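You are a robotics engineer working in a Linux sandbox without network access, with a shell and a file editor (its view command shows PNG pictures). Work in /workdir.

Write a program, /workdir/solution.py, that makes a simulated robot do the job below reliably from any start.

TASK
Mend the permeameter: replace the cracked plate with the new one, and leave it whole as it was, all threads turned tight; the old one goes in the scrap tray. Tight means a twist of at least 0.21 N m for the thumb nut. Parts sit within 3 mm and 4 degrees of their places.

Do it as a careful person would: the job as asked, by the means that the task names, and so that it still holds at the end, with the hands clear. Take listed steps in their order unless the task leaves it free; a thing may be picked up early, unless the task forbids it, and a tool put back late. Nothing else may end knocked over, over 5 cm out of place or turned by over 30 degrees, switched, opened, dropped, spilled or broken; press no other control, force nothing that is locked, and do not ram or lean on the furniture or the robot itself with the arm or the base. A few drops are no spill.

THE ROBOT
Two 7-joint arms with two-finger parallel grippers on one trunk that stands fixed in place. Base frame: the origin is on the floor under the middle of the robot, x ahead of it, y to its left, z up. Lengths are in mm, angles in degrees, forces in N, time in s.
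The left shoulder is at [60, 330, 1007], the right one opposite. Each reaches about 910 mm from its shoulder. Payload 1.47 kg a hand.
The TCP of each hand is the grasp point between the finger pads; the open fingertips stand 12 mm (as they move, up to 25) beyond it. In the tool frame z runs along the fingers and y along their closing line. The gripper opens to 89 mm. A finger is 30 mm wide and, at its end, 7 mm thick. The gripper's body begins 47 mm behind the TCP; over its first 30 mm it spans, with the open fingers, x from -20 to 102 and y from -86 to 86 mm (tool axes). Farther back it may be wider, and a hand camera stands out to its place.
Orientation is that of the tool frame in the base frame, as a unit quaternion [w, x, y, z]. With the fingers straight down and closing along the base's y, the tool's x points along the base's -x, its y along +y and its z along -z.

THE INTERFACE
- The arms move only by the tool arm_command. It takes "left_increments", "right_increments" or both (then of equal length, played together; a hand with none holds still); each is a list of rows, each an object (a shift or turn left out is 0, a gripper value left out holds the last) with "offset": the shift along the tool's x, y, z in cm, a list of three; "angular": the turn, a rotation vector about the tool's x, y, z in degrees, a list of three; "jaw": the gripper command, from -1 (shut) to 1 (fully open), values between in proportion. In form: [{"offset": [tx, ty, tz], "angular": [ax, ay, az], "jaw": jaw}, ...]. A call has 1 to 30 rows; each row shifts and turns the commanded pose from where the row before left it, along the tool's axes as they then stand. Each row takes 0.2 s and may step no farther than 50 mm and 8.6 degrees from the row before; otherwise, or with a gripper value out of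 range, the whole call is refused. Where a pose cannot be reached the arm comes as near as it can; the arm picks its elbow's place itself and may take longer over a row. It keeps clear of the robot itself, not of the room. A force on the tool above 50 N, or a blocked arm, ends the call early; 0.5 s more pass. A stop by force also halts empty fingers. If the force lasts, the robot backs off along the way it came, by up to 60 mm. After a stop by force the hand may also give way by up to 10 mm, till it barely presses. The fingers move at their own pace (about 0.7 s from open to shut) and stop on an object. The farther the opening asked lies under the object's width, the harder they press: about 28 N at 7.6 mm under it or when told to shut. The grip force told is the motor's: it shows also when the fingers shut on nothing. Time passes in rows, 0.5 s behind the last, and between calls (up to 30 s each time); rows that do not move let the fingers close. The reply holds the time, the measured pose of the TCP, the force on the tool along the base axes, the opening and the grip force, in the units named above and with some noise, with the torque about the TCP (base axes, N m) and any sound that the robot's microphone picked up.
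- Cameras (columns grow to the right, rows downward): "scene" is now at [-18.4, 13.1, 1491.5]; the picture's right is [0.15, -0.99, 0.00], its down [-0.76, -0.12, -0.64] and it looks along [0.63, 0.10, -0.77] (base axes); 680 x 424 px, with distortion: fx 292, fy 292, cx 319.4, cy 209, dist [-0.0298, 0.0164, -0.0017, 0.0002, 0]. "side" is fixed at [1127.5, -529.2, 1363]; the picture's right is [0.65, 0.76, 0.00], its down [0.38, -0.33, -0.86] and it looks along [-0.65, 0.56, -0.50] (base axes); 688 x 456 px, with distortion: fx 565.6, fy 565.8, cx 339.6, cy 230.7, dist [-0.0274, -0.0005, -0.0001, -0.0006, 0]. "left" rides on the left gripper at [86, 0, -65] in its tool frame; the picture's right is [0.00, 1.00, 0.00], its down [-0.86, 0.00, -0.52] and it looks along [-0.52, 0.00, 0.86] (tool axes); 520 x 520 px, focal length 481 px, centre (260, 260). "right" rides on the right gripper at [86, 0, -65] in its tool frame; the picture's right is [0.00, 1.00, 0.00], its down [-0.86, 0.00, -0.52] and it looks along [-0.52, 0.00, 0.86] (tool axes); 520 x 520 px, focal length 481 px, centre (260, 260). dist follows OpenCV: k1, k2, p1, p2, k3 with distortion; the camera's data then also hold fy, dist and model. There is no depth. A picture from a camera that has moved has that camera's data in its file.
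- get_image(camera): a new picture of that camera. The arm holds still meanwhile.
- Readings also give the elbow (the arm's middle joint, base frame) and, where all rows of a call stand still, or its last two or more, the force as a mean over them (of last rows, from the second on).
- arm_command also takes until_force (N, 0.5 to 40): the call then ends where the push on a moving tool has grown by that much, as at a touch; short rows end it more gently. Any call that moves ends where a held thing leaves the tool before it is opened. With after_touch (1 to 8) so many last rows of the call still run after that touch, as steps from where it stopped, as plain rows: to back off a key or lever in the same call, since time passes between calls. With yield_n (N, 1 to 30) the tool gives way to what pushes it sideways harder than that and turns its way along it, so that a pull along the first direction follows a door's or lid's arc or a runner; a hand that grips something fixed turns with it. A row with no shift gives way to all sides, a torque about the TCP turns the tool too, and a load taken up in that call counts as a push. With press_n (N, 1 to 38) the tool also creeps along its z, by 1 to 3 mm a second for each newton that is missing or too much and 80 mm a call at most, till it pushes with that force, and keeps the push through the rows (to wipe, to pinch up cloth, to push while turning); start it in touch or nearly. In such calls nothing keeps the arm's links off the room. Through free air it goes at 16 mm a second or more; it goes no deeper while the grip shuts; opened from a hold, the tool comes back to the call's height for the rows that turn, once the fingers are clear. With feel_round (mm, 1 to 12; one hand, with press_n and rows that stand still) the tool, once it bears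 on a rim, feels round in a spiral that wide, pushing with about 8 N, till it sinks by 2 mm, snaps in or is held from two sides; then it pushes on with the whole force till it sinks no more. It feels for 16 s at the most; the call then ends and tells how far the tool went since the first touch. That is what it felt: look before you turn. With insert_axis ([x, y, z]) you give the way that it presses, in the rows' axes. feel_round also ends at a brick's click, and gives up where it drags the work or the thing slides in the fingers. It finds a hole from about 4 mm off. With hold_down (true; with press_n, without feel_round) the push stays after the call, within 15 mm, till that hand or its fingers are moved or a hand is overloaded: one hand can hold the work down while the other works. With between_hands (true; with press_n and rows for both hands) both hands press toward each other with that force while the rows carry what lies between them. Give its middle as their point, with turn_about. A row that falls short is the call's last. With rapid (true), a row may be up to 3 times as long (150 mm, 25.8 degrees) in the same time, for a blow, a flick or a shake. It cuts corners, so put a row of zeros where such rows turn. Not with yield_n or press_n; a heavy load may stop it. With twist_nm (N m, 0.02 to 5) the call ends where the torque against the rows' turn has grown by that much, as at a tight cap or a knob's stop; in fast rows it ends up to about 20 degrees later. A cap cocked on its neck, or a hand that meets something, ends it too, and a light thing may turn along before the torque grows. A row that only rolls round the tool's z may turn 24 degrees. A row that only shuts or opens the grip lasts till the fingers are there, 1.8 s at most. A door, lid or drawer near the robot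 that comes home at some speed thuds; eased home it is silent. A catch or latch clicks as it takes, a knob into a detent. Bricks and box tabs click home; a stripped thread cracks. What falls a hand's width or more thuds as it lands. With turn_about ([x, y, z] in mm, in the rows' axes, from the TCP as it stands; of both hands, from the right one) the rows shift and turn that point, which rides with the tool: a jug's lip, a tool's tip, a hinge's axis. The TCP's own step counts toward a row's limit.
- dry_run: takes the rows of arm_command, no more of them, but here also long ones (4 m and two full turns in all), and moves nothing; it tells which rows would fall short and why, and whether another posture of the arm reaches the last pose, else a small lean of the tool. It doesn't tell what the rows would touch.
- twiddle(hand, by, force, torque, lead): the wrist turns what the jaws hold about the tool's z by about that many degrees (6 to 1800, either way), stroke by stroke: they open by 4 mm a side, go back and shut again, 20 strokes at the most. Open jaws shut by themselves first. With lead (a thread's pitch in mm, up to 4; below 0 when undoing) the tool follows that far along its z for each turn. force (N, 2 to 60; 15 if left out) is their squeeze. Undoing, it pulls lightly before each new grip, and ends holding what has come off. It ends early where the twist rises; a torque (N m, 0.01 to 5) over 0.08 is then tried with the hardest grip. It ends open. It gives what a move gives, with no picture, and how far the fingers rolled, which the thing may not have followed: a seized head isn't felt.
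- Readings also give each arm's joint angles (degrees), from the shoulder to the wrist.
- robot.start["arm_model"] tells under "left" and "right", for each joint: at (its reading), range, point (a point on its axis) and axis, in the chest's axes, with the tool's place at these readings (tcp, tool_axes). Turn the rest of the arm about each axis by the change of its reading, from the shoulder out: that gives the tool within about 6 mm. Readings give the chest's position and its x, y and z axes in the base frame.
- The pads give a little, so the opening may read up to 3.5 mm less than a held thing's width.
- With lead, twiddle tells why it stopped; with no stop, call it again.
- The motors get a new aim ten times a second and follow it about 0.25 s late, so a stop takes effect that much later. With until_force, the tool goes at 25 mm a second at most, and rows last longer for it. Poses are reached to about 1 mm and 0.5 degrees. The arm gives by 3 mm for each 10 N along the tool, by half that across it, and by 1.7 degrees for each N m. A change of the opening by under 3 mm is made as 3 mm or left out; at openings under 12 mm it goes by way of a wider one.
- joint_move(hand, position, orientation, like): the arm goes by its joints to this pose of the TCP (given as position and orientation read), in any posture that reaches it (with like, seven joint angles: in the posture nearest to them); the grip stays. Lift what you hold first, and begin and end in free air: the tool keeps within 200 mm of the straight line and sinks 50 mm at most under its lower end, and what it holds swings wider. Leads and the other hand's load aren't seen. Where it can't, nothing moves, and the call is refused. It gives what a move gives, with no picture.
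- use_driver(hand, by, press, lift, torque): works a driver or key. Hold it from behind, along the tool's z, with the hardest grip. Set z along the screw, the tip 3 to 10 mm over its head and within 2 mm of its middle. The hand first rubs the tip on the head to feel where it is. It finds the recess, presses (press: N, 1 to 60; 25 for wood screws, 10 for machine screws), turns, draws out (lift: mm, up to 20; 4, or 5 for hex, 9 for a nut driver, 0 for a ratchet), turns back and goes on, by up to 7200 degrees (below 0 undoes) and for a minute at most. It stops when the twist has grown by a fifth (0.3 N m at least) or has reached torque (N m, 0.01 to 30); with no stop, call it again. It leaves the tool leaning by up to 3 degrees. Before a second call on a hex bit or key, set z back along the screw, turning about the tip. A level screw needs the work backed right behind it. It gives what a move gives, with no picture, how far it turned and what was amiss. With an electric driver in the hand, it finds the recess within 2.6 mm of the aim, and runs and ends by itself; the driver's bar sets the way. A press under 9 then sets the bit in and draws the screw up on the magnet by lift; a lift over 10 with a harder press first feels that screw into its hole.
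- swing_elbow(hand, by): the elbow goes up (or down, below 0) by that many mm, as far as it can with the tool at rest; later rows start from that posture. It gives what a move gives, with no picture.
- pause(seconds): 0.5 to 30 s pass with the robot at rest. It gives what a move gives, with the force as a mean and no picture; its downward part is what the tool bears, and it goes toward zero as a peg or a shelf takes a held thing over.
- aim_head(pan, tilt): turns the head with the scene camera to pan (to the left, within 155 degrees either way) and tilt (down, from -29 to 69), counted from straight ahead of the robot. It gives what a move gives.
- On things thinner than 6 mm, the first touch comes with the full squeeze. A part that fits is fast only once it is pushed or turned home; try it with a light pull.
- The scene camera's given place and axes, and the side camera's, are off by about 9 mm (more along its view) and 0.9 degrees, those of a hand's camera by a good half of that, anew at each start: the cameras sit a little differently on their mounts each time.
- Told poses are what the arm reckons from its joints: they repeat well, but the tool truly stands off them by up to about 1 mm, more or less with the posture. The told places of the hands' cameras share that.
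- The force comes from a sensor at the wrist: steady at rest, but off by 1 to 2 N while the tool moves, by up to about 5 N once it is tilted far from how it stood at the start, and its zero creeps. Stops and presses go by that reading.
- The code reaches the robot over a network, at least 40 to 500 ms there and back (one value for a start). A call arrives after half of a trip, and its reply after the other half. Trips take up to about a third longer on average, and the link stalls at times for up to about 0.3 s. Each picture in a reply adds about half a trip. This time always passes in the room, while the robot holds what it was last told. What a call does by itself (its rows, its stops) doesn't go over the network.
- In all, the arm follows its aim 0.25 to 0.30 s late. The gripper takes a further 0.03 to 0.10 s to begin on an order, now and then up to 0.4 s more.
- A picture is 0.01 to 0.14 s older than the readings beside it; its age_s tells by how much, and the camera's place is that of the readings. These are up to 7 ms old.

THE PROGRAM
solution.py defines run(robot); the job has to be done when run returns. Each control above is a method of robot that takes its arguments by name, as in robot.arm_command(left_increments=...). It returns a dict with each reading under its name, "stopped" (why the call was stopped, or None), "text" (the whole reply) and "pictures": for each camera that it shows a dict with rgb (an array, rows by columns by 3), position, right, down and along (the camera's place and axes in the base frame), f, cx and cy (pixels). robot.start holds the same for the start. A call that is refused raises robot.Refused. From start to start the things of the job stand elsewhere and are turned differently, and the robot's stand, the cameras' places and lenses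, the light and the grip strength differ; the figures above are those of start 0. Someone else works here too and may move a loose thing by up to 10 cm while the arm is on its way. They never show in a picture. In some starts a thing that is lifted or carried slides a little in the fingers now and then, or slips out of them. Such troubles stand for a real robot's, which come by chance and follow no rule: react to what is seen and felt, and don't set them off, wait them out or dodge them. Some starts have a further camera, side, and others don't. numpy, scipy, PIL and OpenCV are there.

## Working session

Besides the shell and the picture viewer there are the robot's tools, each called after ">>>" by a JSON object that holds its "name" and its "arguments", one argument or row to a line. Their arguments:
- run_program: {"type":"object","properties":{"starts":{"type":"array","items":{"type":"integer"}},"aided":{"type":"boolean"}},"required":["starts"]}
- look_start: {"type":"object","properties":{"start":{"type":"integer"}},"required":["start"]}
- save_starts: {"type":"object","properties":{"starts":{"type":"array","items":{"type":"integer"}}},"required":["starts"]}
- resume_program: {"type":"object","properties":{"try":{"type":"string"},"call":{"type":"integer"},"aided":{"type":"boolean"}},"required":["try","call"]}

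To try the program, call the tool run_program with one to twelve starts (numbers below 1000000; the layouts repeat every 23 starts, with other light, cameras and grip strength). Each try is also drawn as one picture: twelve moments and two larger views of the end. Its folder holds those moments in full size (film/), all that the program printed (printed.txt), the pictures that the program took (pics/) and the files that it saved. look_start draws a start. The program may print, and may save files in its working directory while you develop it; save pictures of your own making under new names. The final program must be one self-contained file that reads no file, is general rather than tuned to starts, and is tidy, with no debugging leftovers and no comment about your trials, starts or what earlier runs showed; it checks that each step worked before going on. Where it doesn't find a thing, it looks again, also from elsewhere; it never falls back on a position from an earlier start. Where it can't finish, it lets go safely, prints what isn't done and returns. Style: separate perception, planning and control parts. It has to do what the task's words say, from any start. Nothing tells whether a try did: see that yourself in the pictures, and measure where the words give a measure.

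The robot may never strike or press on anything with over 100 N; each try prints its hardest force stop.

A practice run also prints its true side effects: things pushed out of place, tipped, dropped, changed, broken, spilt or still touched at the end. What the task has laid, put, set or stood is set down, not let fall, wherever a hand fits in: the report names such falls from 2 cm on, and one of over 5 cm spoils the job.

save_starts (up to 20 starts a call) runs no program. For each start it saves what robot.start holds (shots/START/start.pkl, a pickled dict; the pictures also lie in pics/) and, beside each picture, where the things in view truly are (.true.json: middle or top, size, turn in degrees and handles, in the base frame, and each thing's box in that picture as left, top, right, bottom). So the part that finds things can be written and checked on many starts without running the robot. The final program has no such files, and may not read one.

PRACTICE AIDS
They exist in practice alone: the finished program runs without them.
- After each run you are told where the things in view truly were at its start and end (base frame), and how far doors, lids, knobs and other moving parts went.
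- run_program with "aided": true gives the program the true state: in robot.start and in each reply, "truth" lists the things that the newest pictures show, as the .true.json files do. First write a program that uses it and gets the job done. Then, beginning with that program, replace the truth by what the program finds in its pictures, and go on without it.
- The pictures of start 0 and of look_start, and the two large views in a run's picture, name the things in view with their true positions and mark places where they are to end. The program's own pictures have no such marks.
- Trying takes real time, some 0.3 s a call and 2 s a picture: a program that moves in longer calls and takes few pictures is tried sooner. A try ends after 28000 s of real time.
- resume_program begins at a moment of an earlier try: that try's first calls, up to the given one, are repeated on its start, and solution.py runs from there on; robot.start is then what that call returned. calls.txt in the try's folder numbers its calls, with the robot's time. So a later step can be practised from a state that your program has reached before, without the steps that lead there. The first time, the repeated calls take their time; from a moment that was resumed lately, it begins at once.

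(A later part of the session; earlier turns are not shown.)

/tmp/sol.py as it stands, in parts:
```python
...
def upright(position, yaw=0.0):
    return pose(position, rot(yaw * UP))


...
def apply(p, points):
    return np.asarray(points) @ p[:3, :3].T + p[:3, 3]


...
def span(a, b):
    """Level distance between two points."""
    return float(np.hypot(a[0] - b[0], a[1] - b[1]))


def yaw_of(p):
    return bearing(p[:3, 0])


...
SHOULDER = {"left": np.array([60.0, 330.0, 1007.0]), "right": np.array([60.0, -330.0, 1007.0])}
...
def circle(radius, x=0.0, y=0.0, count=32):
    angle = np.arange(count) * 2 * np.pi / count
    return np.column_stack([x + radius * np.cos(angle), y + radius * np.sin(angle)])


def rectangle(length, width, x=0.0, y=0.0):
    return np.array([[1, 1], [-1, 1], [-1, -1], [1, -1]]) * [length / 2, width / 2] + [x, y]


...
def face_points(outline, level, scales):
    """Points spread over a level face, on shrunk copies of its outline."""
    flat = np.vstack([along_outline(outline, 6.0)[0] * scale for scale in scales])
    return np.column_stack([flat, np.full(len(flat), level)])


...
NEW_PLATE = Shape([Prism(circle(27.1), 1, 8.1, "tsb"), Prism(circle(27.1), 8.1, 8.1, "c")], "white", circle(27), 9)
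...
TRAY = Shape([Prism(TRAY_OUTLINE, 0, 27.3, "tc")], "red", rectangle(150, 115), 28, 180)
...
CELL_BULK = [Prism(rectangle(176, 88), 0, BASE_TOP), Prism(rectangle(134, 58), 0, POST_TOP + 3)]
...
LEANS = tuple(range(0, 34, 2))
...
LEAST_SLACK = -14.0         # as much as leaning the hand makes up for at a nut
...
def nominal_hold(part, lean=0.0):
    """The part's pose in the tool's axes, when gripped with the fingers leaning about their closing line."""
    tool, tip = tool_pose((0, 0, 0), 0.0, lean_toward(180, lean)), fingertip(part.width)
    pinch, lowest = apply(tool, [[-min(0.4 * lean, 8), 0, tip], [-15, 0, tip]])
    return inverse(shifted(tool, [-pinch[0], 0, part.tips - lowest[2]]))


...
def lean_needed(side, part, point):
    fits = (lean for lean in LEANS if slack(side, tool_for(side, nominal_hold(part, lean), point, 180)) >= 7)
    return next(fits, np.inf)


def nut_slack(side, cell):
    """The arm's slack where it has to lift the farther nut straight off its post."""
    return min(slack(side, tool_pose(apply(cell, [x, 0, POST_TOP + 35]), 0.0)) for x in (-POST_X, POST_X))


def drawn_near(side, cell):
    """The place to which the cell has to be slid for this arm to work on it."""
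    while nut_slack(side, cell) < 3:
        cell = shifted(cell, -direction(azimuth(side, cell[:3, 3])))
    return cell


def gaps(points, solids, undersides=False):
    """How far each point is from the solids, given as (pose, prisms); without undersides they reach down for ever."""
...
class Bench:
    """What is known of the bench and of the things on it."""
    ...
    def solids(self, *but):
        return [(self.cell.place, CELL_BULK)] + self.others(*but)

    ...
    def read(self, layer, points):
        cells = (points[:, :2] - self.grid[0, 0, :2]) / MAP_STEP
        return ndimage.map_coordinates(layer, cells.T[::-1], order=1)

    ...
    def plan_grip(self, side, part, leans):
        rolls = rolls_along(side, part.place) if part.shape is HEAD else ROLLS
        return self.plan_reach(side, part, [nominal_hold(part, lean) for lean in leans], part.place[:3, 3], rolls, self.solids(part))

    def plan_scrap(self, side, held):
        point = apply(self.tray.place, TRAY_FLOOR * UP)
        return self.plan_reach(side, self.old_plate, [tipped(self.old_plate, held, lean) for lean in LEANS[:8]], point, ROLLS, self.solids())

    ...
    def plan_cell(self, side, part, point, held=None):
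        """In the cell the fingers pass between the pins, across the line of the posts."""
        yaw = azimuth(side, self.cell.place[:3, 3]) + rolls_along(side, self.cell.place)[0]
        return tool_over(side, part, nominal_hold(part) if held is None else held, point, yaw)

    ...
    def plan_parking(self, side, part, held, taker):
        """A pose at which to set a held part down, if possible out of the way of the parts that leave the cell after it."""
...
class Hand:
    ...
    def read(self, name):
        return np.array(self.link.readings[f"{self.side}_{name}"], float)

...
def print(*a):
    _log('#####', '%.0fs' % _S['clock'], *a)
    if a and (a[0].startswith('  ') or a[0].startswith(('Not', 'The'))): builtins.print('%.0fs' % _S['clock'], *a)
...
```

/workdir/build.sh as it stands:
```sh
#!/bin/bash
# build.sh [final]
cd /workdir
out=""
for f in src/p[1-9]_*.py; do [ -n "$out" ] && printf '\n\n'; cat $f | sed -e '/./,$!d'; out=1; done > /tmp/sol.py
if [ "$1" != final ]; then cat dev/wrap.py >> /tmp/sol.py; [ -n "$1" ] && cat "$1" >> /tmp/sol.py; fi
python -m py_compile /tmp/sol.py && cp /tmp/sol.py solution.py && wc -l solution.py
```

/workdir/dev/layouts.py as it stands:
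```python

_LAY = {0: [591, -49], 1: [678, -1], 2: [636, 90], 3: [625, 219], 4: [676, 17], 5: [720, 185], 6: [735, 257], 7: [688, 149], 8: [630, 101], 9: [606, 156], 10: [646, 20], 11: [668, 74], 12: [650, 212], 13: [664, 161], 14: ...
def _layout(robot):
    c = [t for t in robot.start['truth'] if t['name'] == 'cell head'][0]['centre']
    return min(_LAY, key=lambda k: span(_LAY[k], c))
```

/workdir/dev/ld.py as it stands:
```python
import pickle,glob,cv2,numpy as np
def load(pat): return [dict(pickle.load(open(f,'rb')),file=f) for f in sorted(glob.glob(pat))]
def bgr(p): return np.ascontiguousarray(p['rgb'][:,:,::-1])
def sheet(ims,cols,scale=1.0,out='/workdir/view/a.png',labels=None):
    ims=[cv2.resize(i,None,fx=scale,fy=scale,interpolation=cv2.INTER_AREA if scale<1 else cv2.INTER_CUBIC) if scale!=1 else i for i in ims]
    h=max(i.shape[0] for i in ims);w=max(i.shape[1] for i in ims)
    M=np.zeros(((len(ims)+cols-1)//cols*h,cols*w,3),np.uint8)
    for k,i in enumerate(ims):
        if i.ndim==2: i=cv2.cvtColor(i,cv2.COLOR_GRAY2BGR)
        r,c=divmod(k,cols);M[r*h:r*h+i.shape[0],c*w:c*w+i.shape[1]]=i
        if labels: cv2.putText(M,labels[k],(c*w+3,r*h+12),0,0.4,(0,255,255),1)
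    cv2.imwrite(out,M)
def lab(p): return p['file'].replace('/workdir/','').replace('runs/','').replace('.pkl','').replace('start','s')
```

```bash
cd /workdir; cat dev/simplan.py; cat dev/simsum.py; python dev/layouts.py 2>/dev/null | head -40
```

```text
exec(open('/workdir/dev/lib.py').read())
import pickle,time
from multiprocessing import Pool
runs={}
for r in sorted(glob.glob('/workdir/runs/02[067]_*')):
    if os.path.exists(r+'/map.pkl'): runs[int(r.split('start')[1])%23]=r
def sim(k):
    b=Bench();b.grid,b.room,b.headroom,b.cell.place,pl=pickle.load(open(runs[k]+'/map.pkl','rb'));b.level=b.cell.place[2,3]
    for p,q in zip(b.loose,pl): p.place=q
    ap=gaps(b.grid.reshape(-1,3),b.solids()).reshape(b.room.shape);top=cv2.fillConvexPoly(np.zeros(ap.shape,np.uint8),cv2.convexHull(cv2.findNonZero(np.uint8((b.room>0)|(ap<20)))),1);b.inland=ndimage.distance_transform_edt(top)*4
    side=max(SHOULDER,key=lambda s:nut_slack(s,b.cell.place));other=[s for s in SHOULDER if s!=side][0]
    S=0.6;c=b.cell.place[:3,3]
    px=lambda P:np.int32(np.column_stack([260-(P[:,1]-c[1]*.5)*S,200-(P[:,0]-c[0])*S])*16)
    yy,xx=np.mgrid[:400,:520];W=np.column_stack([c[0]+(200-yy.ravel())/S,c[1]*.5+(260-xx.ravel())/S,xx.ravel()*0])
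    im=np.full((400,520,3),90,np.uint8);im[(b.read(b.room,W)>2).reshape(400,520)]=200;im[(b.read(b.headroom,W)<0).reshape(400,520)]=(60,60,130)
    def poly(place,o,col,th=1): cv2.polylines(im,[px(apply(place,np.column_stack([o,0*o[:,0]])))],True,col,th,cv2.LINE_AA,4)
    poly(b.cell.place,rectangle(132,88),(0,0,0),2);poly(b.tray.place,TRAY.face,(0,0,255),2);poly(b.new_plate.place,circle(27),(255,255,255),2)
    out=[];t0=time.time()
    def carry(s,part,held,a,g,col):
        roll=(yaw_and_swing(a)[0]-azimuth(s,a[:3,3]))%360
        tools=b.plan_carry(s,roll,part,held,a,g);P=np.array([(t@held)[:3,3] for t in tools])
        assert span(tools[0][:3,3],a[:3,3])<.1 and span(tools[-1][:3,3],g[:3,3])<.1
        cv2.polylines(im,[px(P)],False,col,1,cv2.LINE_AA,4)
        und=face_points(part.shape.face,0,(1,.5));d=np.r_[0,np.linalg.norm(np.diff(P[:,:2],axis=0),axis=1)]
        oth=[(p.place,p.shape.prisms) for p in b.loose if p is not part and (p is not b.tray or span(P[-1],p.place[:3,3])>30)]
        over=np.array([gaps(apply(t@held,und)*[1,1,0]+b.level*UP,oth).min()<3 for t in tools])
        out.append('%s %d/%d/%d'%(part.name[:4],d.sum(),d[over].sum(),sum(len(rows_through([u,v],CARRY_STEP)) for u,v in zip(tools,tools[1:]) if max((u@held)[2,3],(v@held)[2,3])>b.level+48)))
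    cols={'thumb nut':(0,0,0),'head':(255,60,0),'soil ring':(0,130,190),'cracked plate':(0,60,130),'new plate':(255,255,255)}
    def cellpose(part): return b.plan_cell(side,part,apply(b.cell.place,[part.seat[0],0,part.entry+9]))
    def park(s,part,held,a,taker):
        pl=b.plan_parking(s,part,held,taker)
        if pl is None: out.append(part.name+' NOROOM');return
        carry(s,part,held,a,pl[0],cols[part.name]);q=pl[0]@held;part.place=upright([*q[:2,3],b.level],yaw_of(q));b.loose.append(part);poly(part.place,part.shape.face,cols[part.name],2)
    def hand_for(part,point): return min(SHOULDER,key=lambda s:(lean_needed(s,part,point)+10*(s!=side),span(point,SHOULDER[s])))
    for part in (*b.nuts,b.head,b.ring):
        b.stack.remove(part);park(side,part,nominal_hold(part),cellpose(part),side)
    p=b.old_plate;b.stack.remove(p);h=hand_for(p,b.tray.place[:3,3]);lean=lean_needed(h,p,b.tray.place[:3,3]);held,a=nominal_hold(p),cellpose(p)
    if h!=side or lean>12:
        park(side,p,held,a,h);held,a=b.plan_grip(h,p,[x for x in LEANS if x>=min(lean,32)]);b.loose.remove(p)
    carry(h,p,held,a,b.plan_scrap(h,held)[1],cols[p.name])
    p=b.new_plate
    if b.plan_grip(side,p,[0]) is None:
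        h=hand_for(p,p.place[:3,3]);held,a=b.plan_grip(h,p,LEANS);b.loose.remove(p);park(h,p,held,a,side)
    for p in (b.new_plate,b.ring,b.head,*b.nuts):
        g=b.plan_grip(side,p,[0])
        if g is None: out.append(p.name+' NOGRIP');b.loose.remove(p);continue
        b.loose.remove(p);carry(side,p,g[0],g[1],cellpose(p),cols[p.name]);b.stack.append(p)
    return im,'%d %.0fs '%(k,time.time()-t0)+' '.join(out)
if __name__=='__main__':
    ks=[int(a) for a in sys.argv[1:]] or sorted(runs)
    with Pool() as P_: R=P_.map(sim,ks)
    for r in R: print(r[1])
    sheet([r[0] for r in R[:12]],4,labels=[str(k) for k in ks])
import re,numpy as np,sys
rows=[np.array(re.findall(r'(\d+)/(\d+)/(\d+)',l),float) for l in open(sys.argv[1])]
for name,idx in (('nut off',[0,1]),('head off',[2]),('ring off',[3]),('old',[4]),('new',[-5]),('ring on',[-4]),('head on',[-3]),('nut on',[-2,-1])):
    a=np.vstack([r[idx] for r in rows]); print('  %-9s len %.0f over %.1f high %.0f  (n over>0: %d, n high>0: %d)'%(name,*a.mean(0),(a[:,1]>0).sum(),(a[:,2]>0).sum()))
print([l for l in open(sys.argv[1]) if 'NO' in l])
```

```bash
cd /workdir; cat > dev/mc.py <<'E'
# planner Monte Carlo: recorded maps, things re-placed at random
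exec(open('/workdir/dev/lib.py').read())
import pickle,time,traceback
from multiprocessing import Pool
runs={}
for r in sorted(glob.glob('/workdir/runs/03[24]_*')):
    if os.path.exists(r+'/map.pkl'): runs[int(r.split('start')[1])%23]=r
def make(seed):
    rng=np.random.default_rng(seed);k=sorted(runs)[seed%len(runs)]
    b=Bench();b.grid,room,b.headroom,cell,pl=pickle.load(open(runs[k]+'/map.pkl','rb'));b.level=cell[2,3];b.cell.place=cell
    for p,q in zip(b.loose,pl): p.place=q
    G=b.grid.reshape(-1,3);ap=gaps(G,b.solids()).reshape(room.shape)
    top=cv2.fillConvexPoly(np.zeros(ap.shape,np.uint8),cv2.convexHull(cv2.findNonZero(np.uint8((room>0)|(ap<20)))),1)
    b.inland=ndimage.distance_transform_edt(top)*4
    free=(top>0)&(b.headroom>0)&((room>0)|(ap<45));b.room=ndimage.distance_transform_edt(free)*4
    def fits(place,outline): return b.read(b.room,apply(place,face_points(outline,0,[1]))).min()>8
    for _ in range(5000):
        b.cell.place=upright(cell[:3,3]+[*rng.uniform(-45,45,2),0],rng.uniform(0,180))
        if not (590<b.cell.place[0,3]<745 and fits(b.cell.place,rectangle(176,88))): continue
        b.tray.place=upright([rng.uniform(575,825),rng.uniform(-275,120),b.level],rng.uniform(0,180))
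        b.new_plate.place=upright([rng.uniform(530,820),rng.uniform(-250,270),b.level])
        rim=apply(b.tray.place,face_points(TRAY.face,0,[1]));rp=apply(b.new_plate.place,face_points(circle(27),0,[1]))
        if b.read(b.headroom,np.vstack([rim,rp])).min()<20 or b.read(b.inland,rp).min()<5: continue
        if gaps(rim,[(b.cell.place,CELL_BULK)]).min()<45 or gaps(rp,[(b.cell.place,CELL_BULK),(b.tray.place,TRAY.prisms)]).min()<35: continue
        if span(b.new_plate.place[:3,3],b.cell.place[:3,3])>360 or span(b.tray.place[:3,3],b.cell.place[:3,3])>410: continue
        break
    else: return k,None
    ap=gaps(G,[(b.cell.place,CELL_BULK),(b.tray.place,TRAY.prisms),(b.new_plate.place,NEW_PLATE.prisms)]).reshape(room.shape)
    b.room=ndimage.distance_transform_edt(free&(ap>10))*4
    return k,b
def sim(seed):
    k,b=make(seed)
    if b is None: return '%d skip'%seed
    head='%d L%d cell %s %.0f plate %s tray %s %.0f: '%(seed,k,np.round(b.cell.place[:2,3]),yaw_of(b.cell.place),np.round(b.new_plate.place[:2,3]),np.round(b.tray.place[:2,3]),yaw_of(b.tray.place))
    side=max(SHOULDER,key=lambda s:nut_slack(s,b.cell.place));out=[]
    if nut_slack(side,b.cell.place)<LEAST_SLACK:
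        g=drawn_near(side,b.cell.place);out.append('slide %.0f'%span(g[:3,3],b.cell.place[:3,3]));b.cell.place=g
    class Fail(Exception): pass
    def cellpose(part): return b.plan_cell(side,part,apply(b.cell.place,[part.seat[0],0,part.entry+9]))
    def park(s,part,held,taker):
        pl=b.plan_parking(s,part,held,taker)
        if pl is None: raise Fail(part.name+' NOROOM')
        q=pl[0]@held;part.place=upright([*q[:2,3],b.level],yaw_of(q));b.loose.append(part)
    def hand_for(part,point): return min(SHOULDER,key=lambda s:(lean_needed(s,part,point)+10*(s!=side),span(point,SHOULDER[s])))
    def fetch(s,p,leans):
        if b.plan_grip(s,p,leans) is None:
            h=next((e for e in (hand_for(p,p.place[:3,3]),*SHOULDER) if b.plan_grip(e,p,LEANS)),None)
            if h is None: raise Fail(p.name+' NOHELPER')
            held,a=b.plan_grip(h,p,LEANS);b.loose.remove(p);park(h,p,held,s)
            if p is not b.new_plate: out.append('repark '+p.name)
        g=b.plan_grip(s,p,leans)
        if g is None: raise Fail(p.name+' NOGRIP')
        b.loose.remove(p);return g[0]
    try:
        for part in (*b.nuts,b.head,b.ring):
            b.stack.remove(part);park(side,part,nominal_hold(part),side)
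        p=b.old_plate;b.stack.remove(p);h=hand_for(p,b.tray.place[:3,3]);lean=lean_needed(h,p,b.tray.place[:3,3]);held=nominal_hold(p)
        if h!=side or lean>12:
            park(side,p,held,h);held=fetch(h,p,[x for x in LEANS if x>=min(lean,32)])
        if b.plan_scrap(h,held) is None: raise Fail('NOSCRAP lean %s'%lean)
        for p in (b.new_plate,b.ring,b.head,*b.nuts):
            fetch(side,p,[0]);b.stack.append(p)
        out.append('ok')
    except Fail as f: out.append('FAIL '+str(f))
    except Exception: out.append('CRASH '+traceback.format_exc()[-300:])
    return head+side+' '+' '.join(out)
if __name__=='__main__':
    with Pool(2) as P_:
        for r in P_.imap_unordered(sim,range(int(sys.argv[1]),int(sys.argv[2]))): print(r,flush=True)
E
(OMP_NUM_THREADS=1 OPENBLAS_NUM_THREADS=1 nohup python dev/mc.py 0 400 > /tmp/mc.txt 2>&1 &); sleep 60; cat /tmp/mc.txt | head -30; ./build.sh dev/e19.py
```

```text
0 L0 cell [623. -45.] 54 plate [724.  87.] tray [ 681. -264.] 22: right ok
1 L1 cell [689.  24.] 110 plate [ 663. -218.] tray [ 804. -259.] 95: right slide 22 ok
3 L3 cell [632. 182.] 78 plate [563. -47.] tray [ 695. -212.] 132: left ok
2 L2 cell [610.  95.] 139 plate [724. 220.] tray [ 591. -202.] 82: left ok
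5 L5 cell [700. 145.] 69 plate [820.  89.] tray [ 677. -257.] 9: left ok
4 L4 cell [713.  35.] 132 plate [615. 177.] tray [ 813. -233.] 157: right slide 52 FAIL soil ring NOROOM
7 L7 cell [700. 186.] 140 plate [532. 177.] tray [ 631. -156.] 157: left ok
6 L6 cell [740. 218.] 106 plate [589. 164.] tray [ 812. -135.] 124: left ok
8 L8 cell [614. 144.] 57 plate [657. -56.] tray [772.  69.] 70: left ok
9 L9 cell [624. 114.] 141 plate [775.   9.] tray [ 799. -144.] 132: left ok
10 L10 cell [615.  42.] 25 plate [619. 254.] tray [ 802. -186.] 154: left ok
11 L12 cell [637. 221.] 42 plate [ 665. -106.] tray [776.  68.] 23: left ok
12 L13 cell [667. 166.] 163 plate [804.  -2.] tray [ 646. -187.] 170: left ok
13 L14 cell [629. 172.] 147 plate [814.  30.] tray [ 699. -177.] 140: left ok
14 L15 cell [632. 185.] 57 plate [763. 150.] tray [ 699. -120.] 130: left ok
15 L16 cell [619. 106.] 64 plate [542. -72.] tray [ 618. -172.] 36: left ok
16 L17 cell [648. 193.] 26 plate [708.  12.] tray [ 625. -197.] 83: left ok
17 L18 cell [739.  96.] 41 plate [615. -56.] tray [ 596. -177.] 1: left slide 35 ok
18 L19 cell [663. 112.] 24 plate [ 630. -125.] tray [ 763. -141.] 63: left ok
19 L20 cell [697. 171.] 49 plate [756.  30.] tray [ 590. -152.] 129: left ok
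20 L21 cell [661. 177.] 22 plate [559. 263.] tray [ 706. -113.] 13: left ok
21 L22 cell [724. 208.] 38 plate [584. 246.] tray [788.   1.] 40: left ok
22 L0 cell [618. -12.] 4 plate [759. 111.] tray [ 659. -245.] 21: right ok
23 L1 cell [681.  16.] 112 plate [687. 193.] tray [ 761. -268.] 118: right ok
25 L3 cell [617. 222.] 160 plate [631.  -7.] tray [ 744. -104.] 140: left ok
24 L2 cell [608.  68.] 36 plate [793. 174.] tray [776. -77.] 38: left ok
27 L5 cell [695. 148.] 84 plate [818. -40.] tray [649. -54.] 1: left ok
26 L4 cell [681.  48.] 61 plate [741. 235.] tray [ 801. -180.] 165: left ok
28 L6 cell [721. 244.] 101 plate [550. 159.] tray [ 786. -158.] 129: left ok
29 L7 cell [648. 150.] 93 plate [644. -52.] tray [ 641. -224.] 4: left ok
2003 solution.py
```

>>> {"name": "run_program", "arguments": {
  "starts": [12,13,14,15,16,17,18,19,20,21,22,4],
  "aided": true
}}

```text
start 12: the program ran to its end; ended at 738 s after 202 calls; force stops 6, the hardest at 79 N; side effects: none; picture: runs/035_start12/film.png
truly, at the start (base frame, mm): cell base middle [645.0, 203.0, 795.0], turned -125.0 degrees; new plate middle [759.0, 1.0, 744.0], turned 113.0 degrees; brass soil ring middle [650.0, 212.0, 791.0], turned -125.0 degrees; cell head middle [650.0, 212.0, 832.0], turned -125.0 degrees; thumb nut middle [679.0, 253.0, 841.0], turned -125.0 degrees; thumb nut middle [622.0, 170.0, 841.0], turned -125.0 degrees; cracked plate middle [650.0, 211.0, 766.0], turned -125.0 degrees; scrap top [760.0, -170.0, 744.0], turned -90.0 degrees
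truly, at the end (base frame, mm): cell base middle [712.0, 152.0, 795.0], turned -123.0 degrees; new plate middle [759.0, 1.0, 744.0], turned 113.0 degrees; brass soil ring middle [719.0, 159.0, 791.0], turned -122.0 degrees; cell head middle [718.0, 160.0, 832.0], turned -123.0 degrees; thumb nut middle [675.0, 68.0, 748.0], turned 177.0 degrees; thumb nut middle [566.0, 205.0, 748.0], turned -18.0 degrees; cracked plate middle [718.0, 160.0, 766.0], turned -122.0 degrees; scrap top [760.0, -170.0, 744.0], turned -90.0 degrees
DROP thumb nut 80 [([-53, 65, 9], 0)]
529s   dropped on purpose
DROP cell head 43 [([-1, 2, 113], 13)]
614s   dropped on purpose
661s   the head has fallen over
solution.py:1957: RuntimeWarning: invalid value encountered in arccos
  _log('      plan_rescue', side, None if out is None else 'tool tilt %.0f width %.0f release lean %.0f swing %s L %.0f' % (tilt_of(out[0]), out[1], tilt_of(out[2]), yaw_and_swing(out[0])[1], np.degrees(np.arccos(-out[0][:3, 2] @ place[:3, 2])))); return out
692s   the arm was stopped: stopped in row 9 (left hand): the force on the tool passed its limit at 74 N (the readings are from after the stop); the commanded pose is now the measured one
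699s   the arm was stopped: stopped in row 3 (left hand): the force on the tool passed its limit at 66 N (the readings are from after the stop); the commanded pose is now the measured one
703s   the arm was stopped: stopped in row 3 (left hand): the force on the tool passed its limit at 57 N (the readings are from after the stop); the commanded pose is now the measured one
708s   the arm was stopped: stopped in row 4 (left hand): the force on the tool passed its limit at 60 N (the readings are from after the stop); the commanded pose is now the measured one
713s   the arm was stopped: stopped in row 4 (left hand): the force on the tool passed its limit at 77 N (the readings are from after the stop); the commanded pose is now the measured one
713s Not done take off the head
719s   the arm was stopped: stopped in row 4 (left hand): the force on the tool passed its limit at 79 N (the readings are from after the stop); the commanded pose is now the measured one
720s   there is no room to put the head down
722s   there is no room to put the head down
724s   there is no room to put the head down
726s   there is no room to put the head down
728s   there is no room to put the head down
tilts []
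calls 202 sim 738.1 real 870

start 13: the program ran to its end; ended at 1749 s after 784 calls; force stops 0; side effects: none; picture: runs/035_start13/film.png
truly, at the start (base frame, mm): cell base middle [662.0, 151.0, 795.0], turned -101.0 degrees; new plate middle [605.0, -35.0, 744.0], turned -70.0 degrees; brass soil ring middle [664.0, 161.0, 791.0], turned -101.0 degrees; cell head middle [664.0, 161.0, 832.0], turned -101.0 degrees; thumb nut middle [674.0, 210.0, 841.0], turned -101.0 degrees; thumb nut middle [654.0, 112.0, 841.0], turned -101.0 degrees; cracked plate middle [664.0, 161.0, 766.0], turned -101.0 degrees; scrap top [760.0, -170.0, 744.0], turned -90.0 degrees
truly, at the end (base frame, mm): cell base middle [724.0, 139.0, 795.0], turned -117.0 degrees; new plate middle [605.0, -35.0, 744.0], turned -70.0 degrees; brass soil ring middle [632.0, 296.0, 760.0], turned -178.0 degrees; cell head middle [522.0, 229.0, 761.0], turned -109.0 degrees; thumb nut middle [543.0, 105.0, 748.0], turned 134.0 degrees; thumb nut middle [652.0, 369.0, 748.0], turned 42.0 degrees; cracked plate middle [761.0, -170.0, 748.0], turned 114.0 degrees; scrap top [760.0, -170.0, 744.0], turned -90.0 degrees
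DROP thumb nut 84 [([-91, -54, 8], 180)]
475s   dropped on purpose
516s   the thumb nut has fallen over
solution.py:1957: RuntimeWarning: invalid value encountered in arccos
  _log('      plan_rescue', side, None if out is None else 'tool tilt %.0f width %.0f release lean %.0f swing %s L %.0f' % (tilt_of(out[0]), out[1], tilt_of(out[2]), yaw_and_swing(out[0])[1], np.degrees(np.arccos(-out[0][:3, 2] @ place[:3, 2])))); return out
603s   the thumb nut has fallen over
690s   the thumb nut has fallen over
773s   the thumb nut has fallen over
832s   the thumb nut does not stay upright
861s   the thumb nut has fallen over
944s   the thumb nut has fallen over
1032s   the thumb nut has fallen over
1120s   the thumb nut has fallen over
1178s   the thumb nut does not stay upright
1207s   the thumb nut has fallen over
1295s   the thumb nut has fallen over
1379s   the thumb nut has fallen over
1423s   the thumb nut slipped out of the fingers
DROP cell head 56 [([38, 152, 21], 0)]
1482s   dropped on purpose
DROP brass soil ring 45 [([-1, -68, 51], 0)]
1549s   dropped on purpose
DROP cracked plate 56 [([0, -1, 26], 0)]
1627s   dropped on purpose
tilts []
calls 784 sim 1748.7 real 1689

start 14: the program ran to its end; ended at 2146 s after 1055 calls; force stops 0; side effects: none; picture: runs/035_start14/film.png
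truly, at the start (base frame, mm): cell base middle [621.0, 198.0, 795.0], turned -125.0 degrees; new plate middle [806.0, 264.0, 744.0], turned 171.0 degrees; brass soil ring middle [627.0, 206.0, 791.0], turned -125.0 degrees; cell head middle [627.0, 206.0, 832.0], turned -125.0 degrees; thumb nut middle [656.0, 247.0, 841.0], turned -125.0 degrees; thumb nut middle [598.0, 165.0, 841.0], turned -125.0 degrees; cracked plate middle [627.0, 206.0, 766.0], turned -125.0 degrees; scrap top [661.0, -59.0, 744.0], turned 133.0 degrees; scrap tray middle [661.0, -59.0, 754.0], turned 133.0 degrees
truly, at the end (base frame, mm): cell base middle [622.0, 198.0, 795.0], turned -125.0 degrees; new plate middle [806.0, 264.0, 744.0], turned 171.0 degrees; brass soil ring middle [627.0, 206.0, 791.0], turned -125.0 degrees; cell head middle [771.0, 137.0, 755.0], turned -70.0 degrees; thumb nut middle [548.0, 430.0, 748.0], turned 171.0 degrees; thumb nut middle [562.0, 251.0, 748.0], turned 138.0 degrees; cracked plate middle [627.0, 206.0, 766.0], turned -125.0 degrees; scrap top [661.0, -59.0, 744.0], turned 133.0 degrees
DROP thumb nut 54 [([-1, 79, 8], 0)]
496s   dropped on purpose
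DROP cell head 54 [([19, -65, 20], 155)]
568s   dropped on purpose
601s   the head has fallen over
678s   the head has fallen over
759s   the head has fallen over
837s   the head has fallen over
887s   the head does not stay upright
921s   the head has fallen over
998s   the head has fallen over
1078s   the head has fallen over
1154s   the head has fallen over
1200s   the head does not stay upright
1229s   the head has fallen over
1308s   the head has fallen over
1387s   the head has fallen over
1463s   the head has fallen over
1512s   the head does not stay upright
1541s   the head has fallen over
1620s   the head has fallen over
1694s   the head has fallen over
1773s   the head has fallen over
1821s   the head does not stay upright
1849s   the head has fallen over
1928s   the head has fallen over
2009s   the head has fallen over
2090s   the head has fallen over
2141s   the head does not stay upright
2141s Not done take off the head
tilts [('cell ', 129)]
calls 1055 sim 2145.8 real 1923

start 15: the program ran to its end; ended at 930 s after 345 calls; force stops 0; side effects: none; picture: runs/035_start15/film.png
truly, at the start (base frame, mm): cell base middle [668.0, 200.0, 795.0], turned -111.0 degrees; new plate middle [727.0, -4.0, 744.0], turned 6.0 degrees; brass soil ring middle [671.0, 209.0, 791.0], turned -111.0 degrees; cell head middle [671.0, 209.0, 832.0], turned -111.0 degrees; thumb nut middle [689.0, 256.0, 841.0], turned -111.0 degrees; thumb nut middle [653.0, 162.0, 841.0], turned -111.0 degrees; cracked plate middle [671.0, 209.0, 766.0], turned -111.0 degrees; scrap top [760.0, -170.0, 744.0], turned -90.0 degrees
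truly, at the end (base frame, mm): cell base middle [668.0, 200.0, 795.0], turned -111.0 degrees; new plate middle [727.0, -4.0, 744.0], turned 6.0 degrees; brass soil ring middle [580.0, 249.0, 760.0], turned -122.0 degrees; cell head middle [500.0, 293.0, 761.0], turned -127.0 degrees; thumb nut middle [544.0, 169.0, 748.0], turned 114.0 degrees; thumb nut middle [687.0, 82.0, 748.0], turned -104.0 degrees; cracked plate middle [761.0, -171.0, 748.0], turned 114.0 degrees; scrap top [760.0, -170.0, 744.0], turned -90.0 degrees
DROP thumb nut 90 [([-113, -60, 9], 0)]
511s   dropped on purpose
DROP cell head 58 [([17, 190, 22], 0)]
577s   dropped on purpose
DROP brass soil ring 48 [([15, 95, 28], 90)]
648s   dropped on purpose
683s   the soil ring has fallen over
DROP cracked plate 54 [([0, 0, 27], 0)]
799s   dropped on purpose
tilts [('brass', 180)]
calls 345 sim 930.4 real 1003

start 16: the program ran to its end; ended at 1150 s after 551 calls; force stops 0; side effects: none; picture: runs/035_start16/film.png
truly, at the start (base frame, mm): cell base middle [660.0, 118.0, 795.0], turned -70.0 degrees; new plate middle [778.0, -33.0, 744.0], turned 70.0 degrees; brass soil ring middle [657.0, 128.0, 791.0], turned -70.0 degrees; cell head middle [657.0, 128.0, 832.0], turned -70.0 degrees; thumb nut middle [640.0, 175.0, 841.0], turned -70.0 degrees; thumb nut middle [674.0, 81.0, 841.0], turned -70.0 degrees; cracked plate middle [657.0, 128.0, 766.0], turned -70.0 degrees; scrap top [760.0, -170.0, 744.0], turned -90.0 degrees; scrap tray middle [760.0, -170.0, 754.0], turned -90.0 degrees
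truly, at the end (base frame, mm): cell base middle [660.0, 118.0, 795.0], turned -70.0 degrees; new plate middle [778.0, -33.0, 744.0], turned 70.0 degrees; brass soil ring middle [923.0, 181.0, 767.0], turned 1.0 degrees; cell head middle [561.0, 47.0, 761.0], turned -70.0 degrees; thumb nut middle [704.0, 384.0, 748.0], turned -176.0 degrees; thumb nut middle [749.0, 121.0, 748.0], turned -113.0 degrees; cracked plate middle [657.0, 127.0, 766.0], turned -71.0 degrees; scrap top [760.0, -170.0, 744.0], turned -90.0 degrees
DROP thumb nut 97 [([-37, -85, 10], 0)]
481s   dropped on purpose
543s   the head slipped out of the fingers
DROP cell head 42 [([2, 0, 94], 0)]
567s   dropped on purpose
DROP brass soil ring 59 [([-39, -270, 29], 90)]
622s   dropped on purpose
720s   the soil ring has fallen over
720s   the soil ring lies where no hand can grip it
824s   the soil ring has fallen over
824s   the soil ring lies where no hand can grip it
931s   the soil ring has fallen over
931s   the soil ring lies where no hand can grip it
1036s   the soil ring has fallen over
1036s   the soil ring lies where no hand can grip it
1140s   the soil ring has fallen over
1140s   the soil ring lies where no hand can grip it
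1140s Not done take off the soil ring
tilts [('brass', 90)]
calls 551 sim 1150.2 real 1188

start 17: the program ran to its end; ended at 1015 s after 389 calls; force stops 0; side effects: none; picture: runs/035_start17/film.png
truly, at the start (base frame, mm): cell base middle [663.0, 169.0, 795.0], turned -100.0 degrees; new plate middle [552.0, 24.0, 744.0], turned -60.0 degrees; brass soil ring middle [665.0, 178.0, 791.0], turned -100.0 degrees; cell head middle [665.0, 178.0, 832.0], turned -100.0 degrees; thumb nut middle [673.0, 228.0, 841.0], turned -100.0 degrees; thumb nut middle [656.0, 129.0, 841.0], turned -100.0 degrees; cracked plate middle [665.0, 178.0, 766.0], turned -100.0 degrees; scrap top [760.0, -120.0, 744.0], turned -90.0 degrees
truly, at the end (base frame, mm): cell base middle [663.0, 168.0, 795.0], turned -100.0 degrees; new plate middle [552.0, 24.0, 744.0], turned -60.0 degrees; brass soil ring middle [666.0, 178.0, 791.0], turned -100.0 degrees; cell head middle [600.0, 184.0, 760.0], turned -109.0 degrees; thumb nut middle [688.0, 27.0, 748.0], turned -126.0 degrees; thumb nut middle [664.0, 458.0, 748.0], turned 32.0 degrees; cracked plate middle [665.0, 178.0, 766.0], turned -100.0 degrees; scrap top [760.0, -120.0, 744.0], turned -90.0 degrees
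DROP thumb nut 48 [([-13, 41, 25], 0)]
490s   dropped on purpose
530s   the thumb nut has fallen over
DROP cell head 54 [([-5, 65, 19], 155)]
652s   dropped on purpose
686s   the head has fallen over
solution.py:1957: RuntimeWarning: invalid value encountered in arccos
  _log('      plan_rescue', side, None if out is None else 'tool tilt %.0f width %.0f release lean %.0f swing %s L %.0f' % (tilt_of(out[0]), out[1], tilt_of(out[2]), yaw_and_swing(out[0])[1], np.degrees(np.arccos(-out[0][:3, 2] @ place[:3, 2])))); return out
724s   something is in the hand's way
760s   the head has fallen over
798s   something is in the hand's way
834s   the head has fallen over
867s   something is in the hand's way
904s   the head has fallen over
942s   something is in the hand's way
978s   the head has fallen over
1009s   something is in the hand's way
1009s Not done take off the head
tilts [('cell ', 155)]
calls 389 sim 1015.0 real 1152

start 18: the program ran to its end; ended at 1112 s after 416 calls; force stops 0; side effects: none; picture: runs/035_start18/film.png
truly, at the start (base frame, mm): cell base middle [736.0, 130.0, 795.0], turned -103.0 degrees; new plate middle [534.0, -154.0, 744.0], turned -50.0 degrees; brass soil ring middle [739.0, 140.0, 791.0], turned -103.0 degrees; cell head middle [738.0, 140.0, 832.0], turned -103.0 degrees; thumb nut middle [750.0, 188.0, 841.0], turned -103.0 degrees; thumb nut middle [727.0, 91.0, 841.0], turned -103.0 degrees; cracked plate middle [739.0, 140.0, 766.0], turned -103.0 degrees; scrap top [698.0, -149.0, 744.0], turned 29.0 degrees
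truly, at the end (base frame, mm): cell base middle [736.0, 130.0, 795.0], turned -103.0 degrees; new plate middle [534.0, -154.0, 744.0], turned -50.0 degrees; brass soil ring middle [659.0, 236.0, 760.0], turned 20.0 degrees; cell head middle [604.0, 7.0, 761.0], turned -103.0 degrees; thumb nut middle [570.0, 347.0, 748.0], turned 121.0 degrees; thumb nut middle [565.0, 114.0, 748.0], turned 38.0 degrees; cracked plate middle [698.0, -149.0, 748.0], turned -70.0 degrees; scrap top [698.0, -149.0, 744.0], turned 29.0 degrees
DROP thumb nut 36 [([170, 258, 9], 180)]
505s   dropped on purpose
603s   the thumb nut has fallen over
DROP cell head 40 [([-1, 23, 83], 140)]
736s   dropped on purpose
776s   the head has fallen over
DROP brass soil ring 56 [([-1, 0, 52], 0)]
900s   dropped on purpose
DROP cracked plate 59 [([-1, 2, 27], 0)]
977s   dropped on purpose
tilts []
calls 416 sim 1111.5 real 1176

start 19: the program ran to its end; ended at 978 s after 350 calls; force stops 0; side effects: none; picture: runs/035_start19/film.png
truly, at the start (base frame, mm): cell base middle [705.0, 144.0, 795.0], turned -75.0 degrees; new plate middle [690.0, -45.0, 744.0], turned 75.0 degrees; brass soil ring middle [703.0, 154.0, 791.0], turned -75.0 degrees; cell head middle [703.0, 154.0, 832.0], turned -75.0 degrees; thumb nut middle [689.0, 202.0, 841.0], turned -75.0 degrees; thumb nut middle [716.0, 106.0, 841.0], turned -75.0 degrees; cracked plate middle [703.0, 154.0, 766.0], turned -75.0 degrees; scrap top [760.0, -170.0, 744.0], turned -90.0 degrees
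truly, at the end (base frame, mm): cell base middle [705.0, 144.0, 795.0], turned -75.0 degrees; new plate middle [690.0, -45.0, 744.0], turned 75.0 degrees; brass soil ring middle [724.0, 434.0, 760.0], turned 9.0 degrees; cell head middle [575.0, 373.0, 761.0], turned -105.0 degrees; thumb nut middle [595.0, 24.0, 748.0], turned 168.0 degrees; thumb nut middle [633.0, 81.0, 748.0], turned 16.0 degrees; cracked plate middle [761.0, -171.0, 748.0], turned -67.0 degrees; scrap top [760.0, -170.0, 744.0], turned -90.0 degrees
DROP thumb nut 65 [([-49, 85, 9], 0)]
503s   dropped on purpose
DROP cell head 60 [([-4, 147, 16], 129)]
583s   dropped on purpose
622s   the head has fallen over
DROP brass soil ring 39 [([-1, 6, 57], 14)]
755s   dropped on purpose
DROP cracked plate 51 [([0, 1, 27], 0)]
840s   dropped on purpose
tilts []
calls 350 sim 977.7 real 1079

start 20: the program ran to its end; ended at 1108 s after 417 calls; force stops 0; side effects: none; picture: runs/035_start20/film.png
truly, at the start (base frame, mm): cell base middle [697.0, 124.0, 795.0], turned -130.0 degrees; new plate middle [601.0, -20.0, 744.0], turned -171.0 degrees; brass soil ring middle [703.0, 132.0, 791.0], turned -130.0 degrees; cell head middle [703.0, 132.0, 832.0], turned -130.0 degrees; thumb nut middle [736.0, 170.0, 841.0], turned -130.0 degrees; thumb nut middle [671.0, 93.0, 841.0], turned -130.0 degrees; cracked plate middle [703.0, 132.0, 766.0], turned -130.0 degrees; scrap top [820.0, -78.0, 744.0], turned 37.0 degrees
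truly, at the end (base frame, mm): cell base middle [697.0, 124.0, 795.0], turned -130.0 degrees; new plate middle [601.0, -20.0, 744.0], turned -171.0 degrees; brass soil ring middle [583.0, 52.0, 760.0], turned 72.0 degrees; cell head middle [679.0, 276.0, 761.0], turned -125.0 degrees; thumb nut middle [616.0, 372.0, 748.0], turned 124.0 degrees; thumb nut middle [604.0, 161.0, 748.0], turned -48.0 degrees; cracked plate middle [818.0, -77.0, 748.0], turned 77.0 degrees; scrap top [820.0, -78.0, 744.0], turned 37.0 degrees
DROP thumb nut 101 [([-41, 94, 9], 0)]
521s   dropped on purpose
DROP cell head 45 [([1, 0, 93], 0)]
600s   dropped on purpose
DROP brass soil ring 52 [([-1, -16, 64], 42)]
663s   dropped on purpose
DROP cracked plate 36 [([-3, -6, 38], 24)]
744s   dropped on purpose
784s   the cracked plate has fallen over
917s   there is no room to put the cracked plate down
tilts []
calls 417 sim 1108.1 real 1180

start 21: the program ran to its end; ended at 2009 s after 883 calls; force stops 0; side effects: none; picture: runs/035_start21/film.png
truly, at the start (base frame, mm): cell base middle [689.0, 173.0, 795.0], turned -42.0 degrees; new plate middle [558.0, -102.0, 744.0], turned -107.0 degrees; brass soil ring middle [681.0, 180.0, 791.0], turned -42.0 degrees; cell head middle [681.0, 180.0, 832.0], turned -42.0 degrees; thumb nut middle [644.0, 214.0, 841.0], turned -42.0 degrees; thumb nut middle [718.0, 146.0, 841.0], turned -42.0 degrees; cracked plate middle [681.0, 180.0, 766.0], turned -42.0 degrees; scrap top [760.0, -170.0, 744.0], turned -90.0 degrees
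truly, at the end (base frame, mm): cell base middle [689.0, 173.0, 795.0], turned -42.0 degrees; new plate middle [558.0, -102.0, 744.0], turned -107.0 degrees; brass soil ring middle [681.0, 180.0, 791.0], turned -42.0 degrees; cell head middle [681.0, 180.0, 832.0], turned -42.0 degrees; thumb nut middle [554.0, 341.0, 748.0], turned 180.0 degrees; thumb nut middle [590.0, 404.0, 748.0], turned 170.0 degrees; cracked plate middle [681.0, 180.0, 766.0], turned -42.0 degrees; scrap top [760.0, -170.0, 744.0], turned -90.0 degrees
DROP thumb nut 56 [([-44, 70, 16], 90)]
470s   dropped on purpose
507s   the thumb nut has fallen over
547s   the thumb nut slipped out of the fingers
581s   the thumb nut has fallen over
673s   the thumb nut has fallen over
764s   the thumb nut has fallen over
856s   the thumb nut has fallen over
911s   the thumb nut does not stay upright
943s   the thumb nut has fallen over
1033s   the thumb nut has fallen over
1123s   the thumb nut has fallen over
1212s   the thumb nut has fallen over
1271s   the thumb nut does not stay upright
1303s   the thumb nut has fallen over
solution.py:1957: RuntimeWarning: invalid value encountered in arccos
  _log('      plan_rescue', side, None if out is None else 'tool tilt %.0f width %.0f release lean %.0f swing %s L %.0f' % (tilt_of(out[0]), out[1], tilt_of(out[2]), yaw_and_swing(out[0])[1], np.degrees(np.arccos(-out[0][:3, 2] @ place[:3, 2])))); return out
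1395s   the thumb nut has fallen over
1491s   the thumb nut has fallen over
1579s   the thumb nut has fallen over
1636s   the thumb nut does not stay upright
1668s   the thumb nut has fallen over
1755s   the thumb nut has fallen over
1846s   the thumb nut has fallen over
1944s   the thumb nut has fallen over
2006s   the thumb nut does not stay upright
2006s Not done take off the thumb nut
tilts [('thumb', 180)]
calls 883 sim 2009.0 real 1968

start 22: the program ran to its end; ended at 790 s after 289 calls; force stops 0; side effects: none; picture: runs/035_start22/film.png
truly, at the start (base frame, mm): cell base middle [712.0, 155.0, 795.0], turned -68.0 degrees; new plate middle [549.0, 59.0, 744.0], turned -99.0 degrees; brass soil ring middle [708.0, 164.0, 791.0], turned -68.0 degrees; cell head middle [708.0, 164.0, 832.0], turned -68.0 degrees; thumb nut middle [690.0, 210.0, 841.0], turned -68.0 degrees; thumb nut middle [727.0, 118.0, 841.0], turned -68.0 degrees; cracked plate middle [708.0, 164.0, 766.0], turned -68.0 degrees; scrap top [634.0, -137.0, 744.0], turned 79.0 degrees; scrap tray middle [634.0, -137.0, 754.0], turned 79.0 degrees
truly, at the end (base frame, mm): cell base middle [712.0, 155.0, 795.0], turned -68.0 degrees; new plate middle [549.0, 59.0, 744.0], turned -99.0 degrees; brass soil ring middle [707.0, 163.0, 791.0], turned -68.0 degrees; cell head middle [813.0, 229.0, 755.0], turned -56.0 degrees; thumb nut middle [749.0, 390.0, 748.0], turned -176.0 degrees; thumb nut middle [632.0, 63.0, 748.0], turned -113.0 degrees; cracked plate middle [708.0, 164.0, 766.0], turned -68.0 degrees; scrap top [634.0, -137.0, 744.0], turned 79.0 degrees
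DROP thumb nut 98 [([-66, 109, 9], 0)]
479s   dropped on purpose
DROP cell head 61 [([19, -120, 16], 129)]
551s   dropped on purpose
588s   the head has fallen over
588s   the head lies where no hand can grip it
635s   the head has fallen over
635s   the head lies where no hand can grip it
681s   the head has fallen over
681s   the head lies where no hand can grip it
727s   the head has fallen over
727s   the head lies where no hand can grip it
776s   the head has fallen over
776s   the head lies where no hand can grip it
776s Not done take off the head
tilts [('cell ', 129)]
calls 289 sim 790.0 real 867

start 4: the program ran to its end; ended at 1107 s after 475 calls; force stops 0; side effects: none; picture: runs/035_start4/film.png
truly, at the start (base frame, mm): cell base middle [670.0, 10.0, 795.0], turned -129.0 degrees; new plate middle [818.0, 59.0, 744.0], turned -9.0 degrees; brass soil ring middle [676.0, 17.0, 791.0], turned -129.0 degrees; cell head middle [676.0, 17.0, 832.0], turned -129.0 degrees; thumb nut middle [707.0, 56.0, 841.0], turned -129.0 degrees; thumb nut middle [645.0, -22.0, 841.0], turned -129.0 degrees; cracked plate middle [676.0, 17.0, 766.0], turned -129.0 degrees; scrap top [656.0, -240.0, 744.0], turned 10.0 degrees; scrap tray middle [656.0, -240.0, 754.0], turned 10.0 degrees
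truly, at the end (base frame, mm): cell base middle [670.0, 10.0, 795.0], turned -129.0 degrees; new plate middle [818.0, 59.0, 744.0], turned -9.0 degrees; brass soil ring middle [595.0, 210.0, 760.0], turned 172.0 degrees; cell head middle [732.0, 153.0, 761.0], turned 125.0 degrees; thumb nut middle [683.0, 322.0, 748.0], turned 120.0 degrees; thumb nut middle [592.0, 19.0, 748.0], turned -47.0 degrees; cracked plate middle [748.0, 281.0, 744.0], turned 169.0 degrees; scrap top [656.0, -240.0, 744.0], turned 10.0 degrees
DROP thumb nut 76 [([-51, 67, 9], 0)]
499s   dropped on purpose
DROP cell head 48 [([0, 0, 93], 0)]
568s   dropped on purpose
DROP brass soil ring 31 [([0, 2, 52], 0)]
628s   dropped on purpose
DROP cracked plate 35 [([1, 1, 27], 0)]
708s   dropped on purpose
754s   there is no room to put the cracked plate down
841s   there is no room to put the cracked plate down
921s   there is no room to put the cracked plate down
1005s   there is no room to put the cracked plate down
1089s   there is no room to put the cracked plate down
1089s Not done put the cracked plate in the scrap tray
tilts []
calls 475 sim 1107.3 real 1154
```

```bash
cd /workdir; diff -rq src src_v9; pgrep -af mc.py | head -3; wc -l /tmp/mc.txt; grep -c " ok" /tmp/mc.txt; grep -E "FAIL|CRASH" /tmp/mc.txt | cut -c1-150 | head -50; grep -o "slide [0-9]*" /tmp/mc.txt | sort -k2 -n | awk '{printf "%s ", $2}'; ls runs/035_start12 | grep -v pkl
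```

```text
Files src/p3_see.py and src_v9/p3_see.py differ
400 /tmp/mc.txt
395
4 L4 cell [713.  35.] 132 plate [615. 177.] tray [ 813. -233.] 157: right slide 52 FAIL soil ring NOROOM
48 L4 cell [665.  36.] 159 plate [ 806. -212.] tray [ 613. -176.] 63: left FAIL new plate NOGRIP
92 L4 cell [711. -16.] 165 plate [716. 223.] tray [ 763. -257.] 56: right slide 52 FAIL new plate NOGRIP
114 L4 cell [651.  -3.] 93 plate [ 818. -192.] tray [ 578. -242.] 143: right FAIL new plate NOGRIP
312 L4 cell [708.  23.] 144 plate [791. 168.] tray [ 662. -182.] 137: right slide 52 FAIL head NOROOM
19 19 19 19 20 20 20 21 22 23 24 24 25 26 27 27 29 29 29 31 31 32 32 34 34 35 38 38 39 40 41 41 42 42 43 43 43 52 52 52 58 59 66 69 calls.txt
film
film.png
log.txt
pics
printed.txt
solution.py
```

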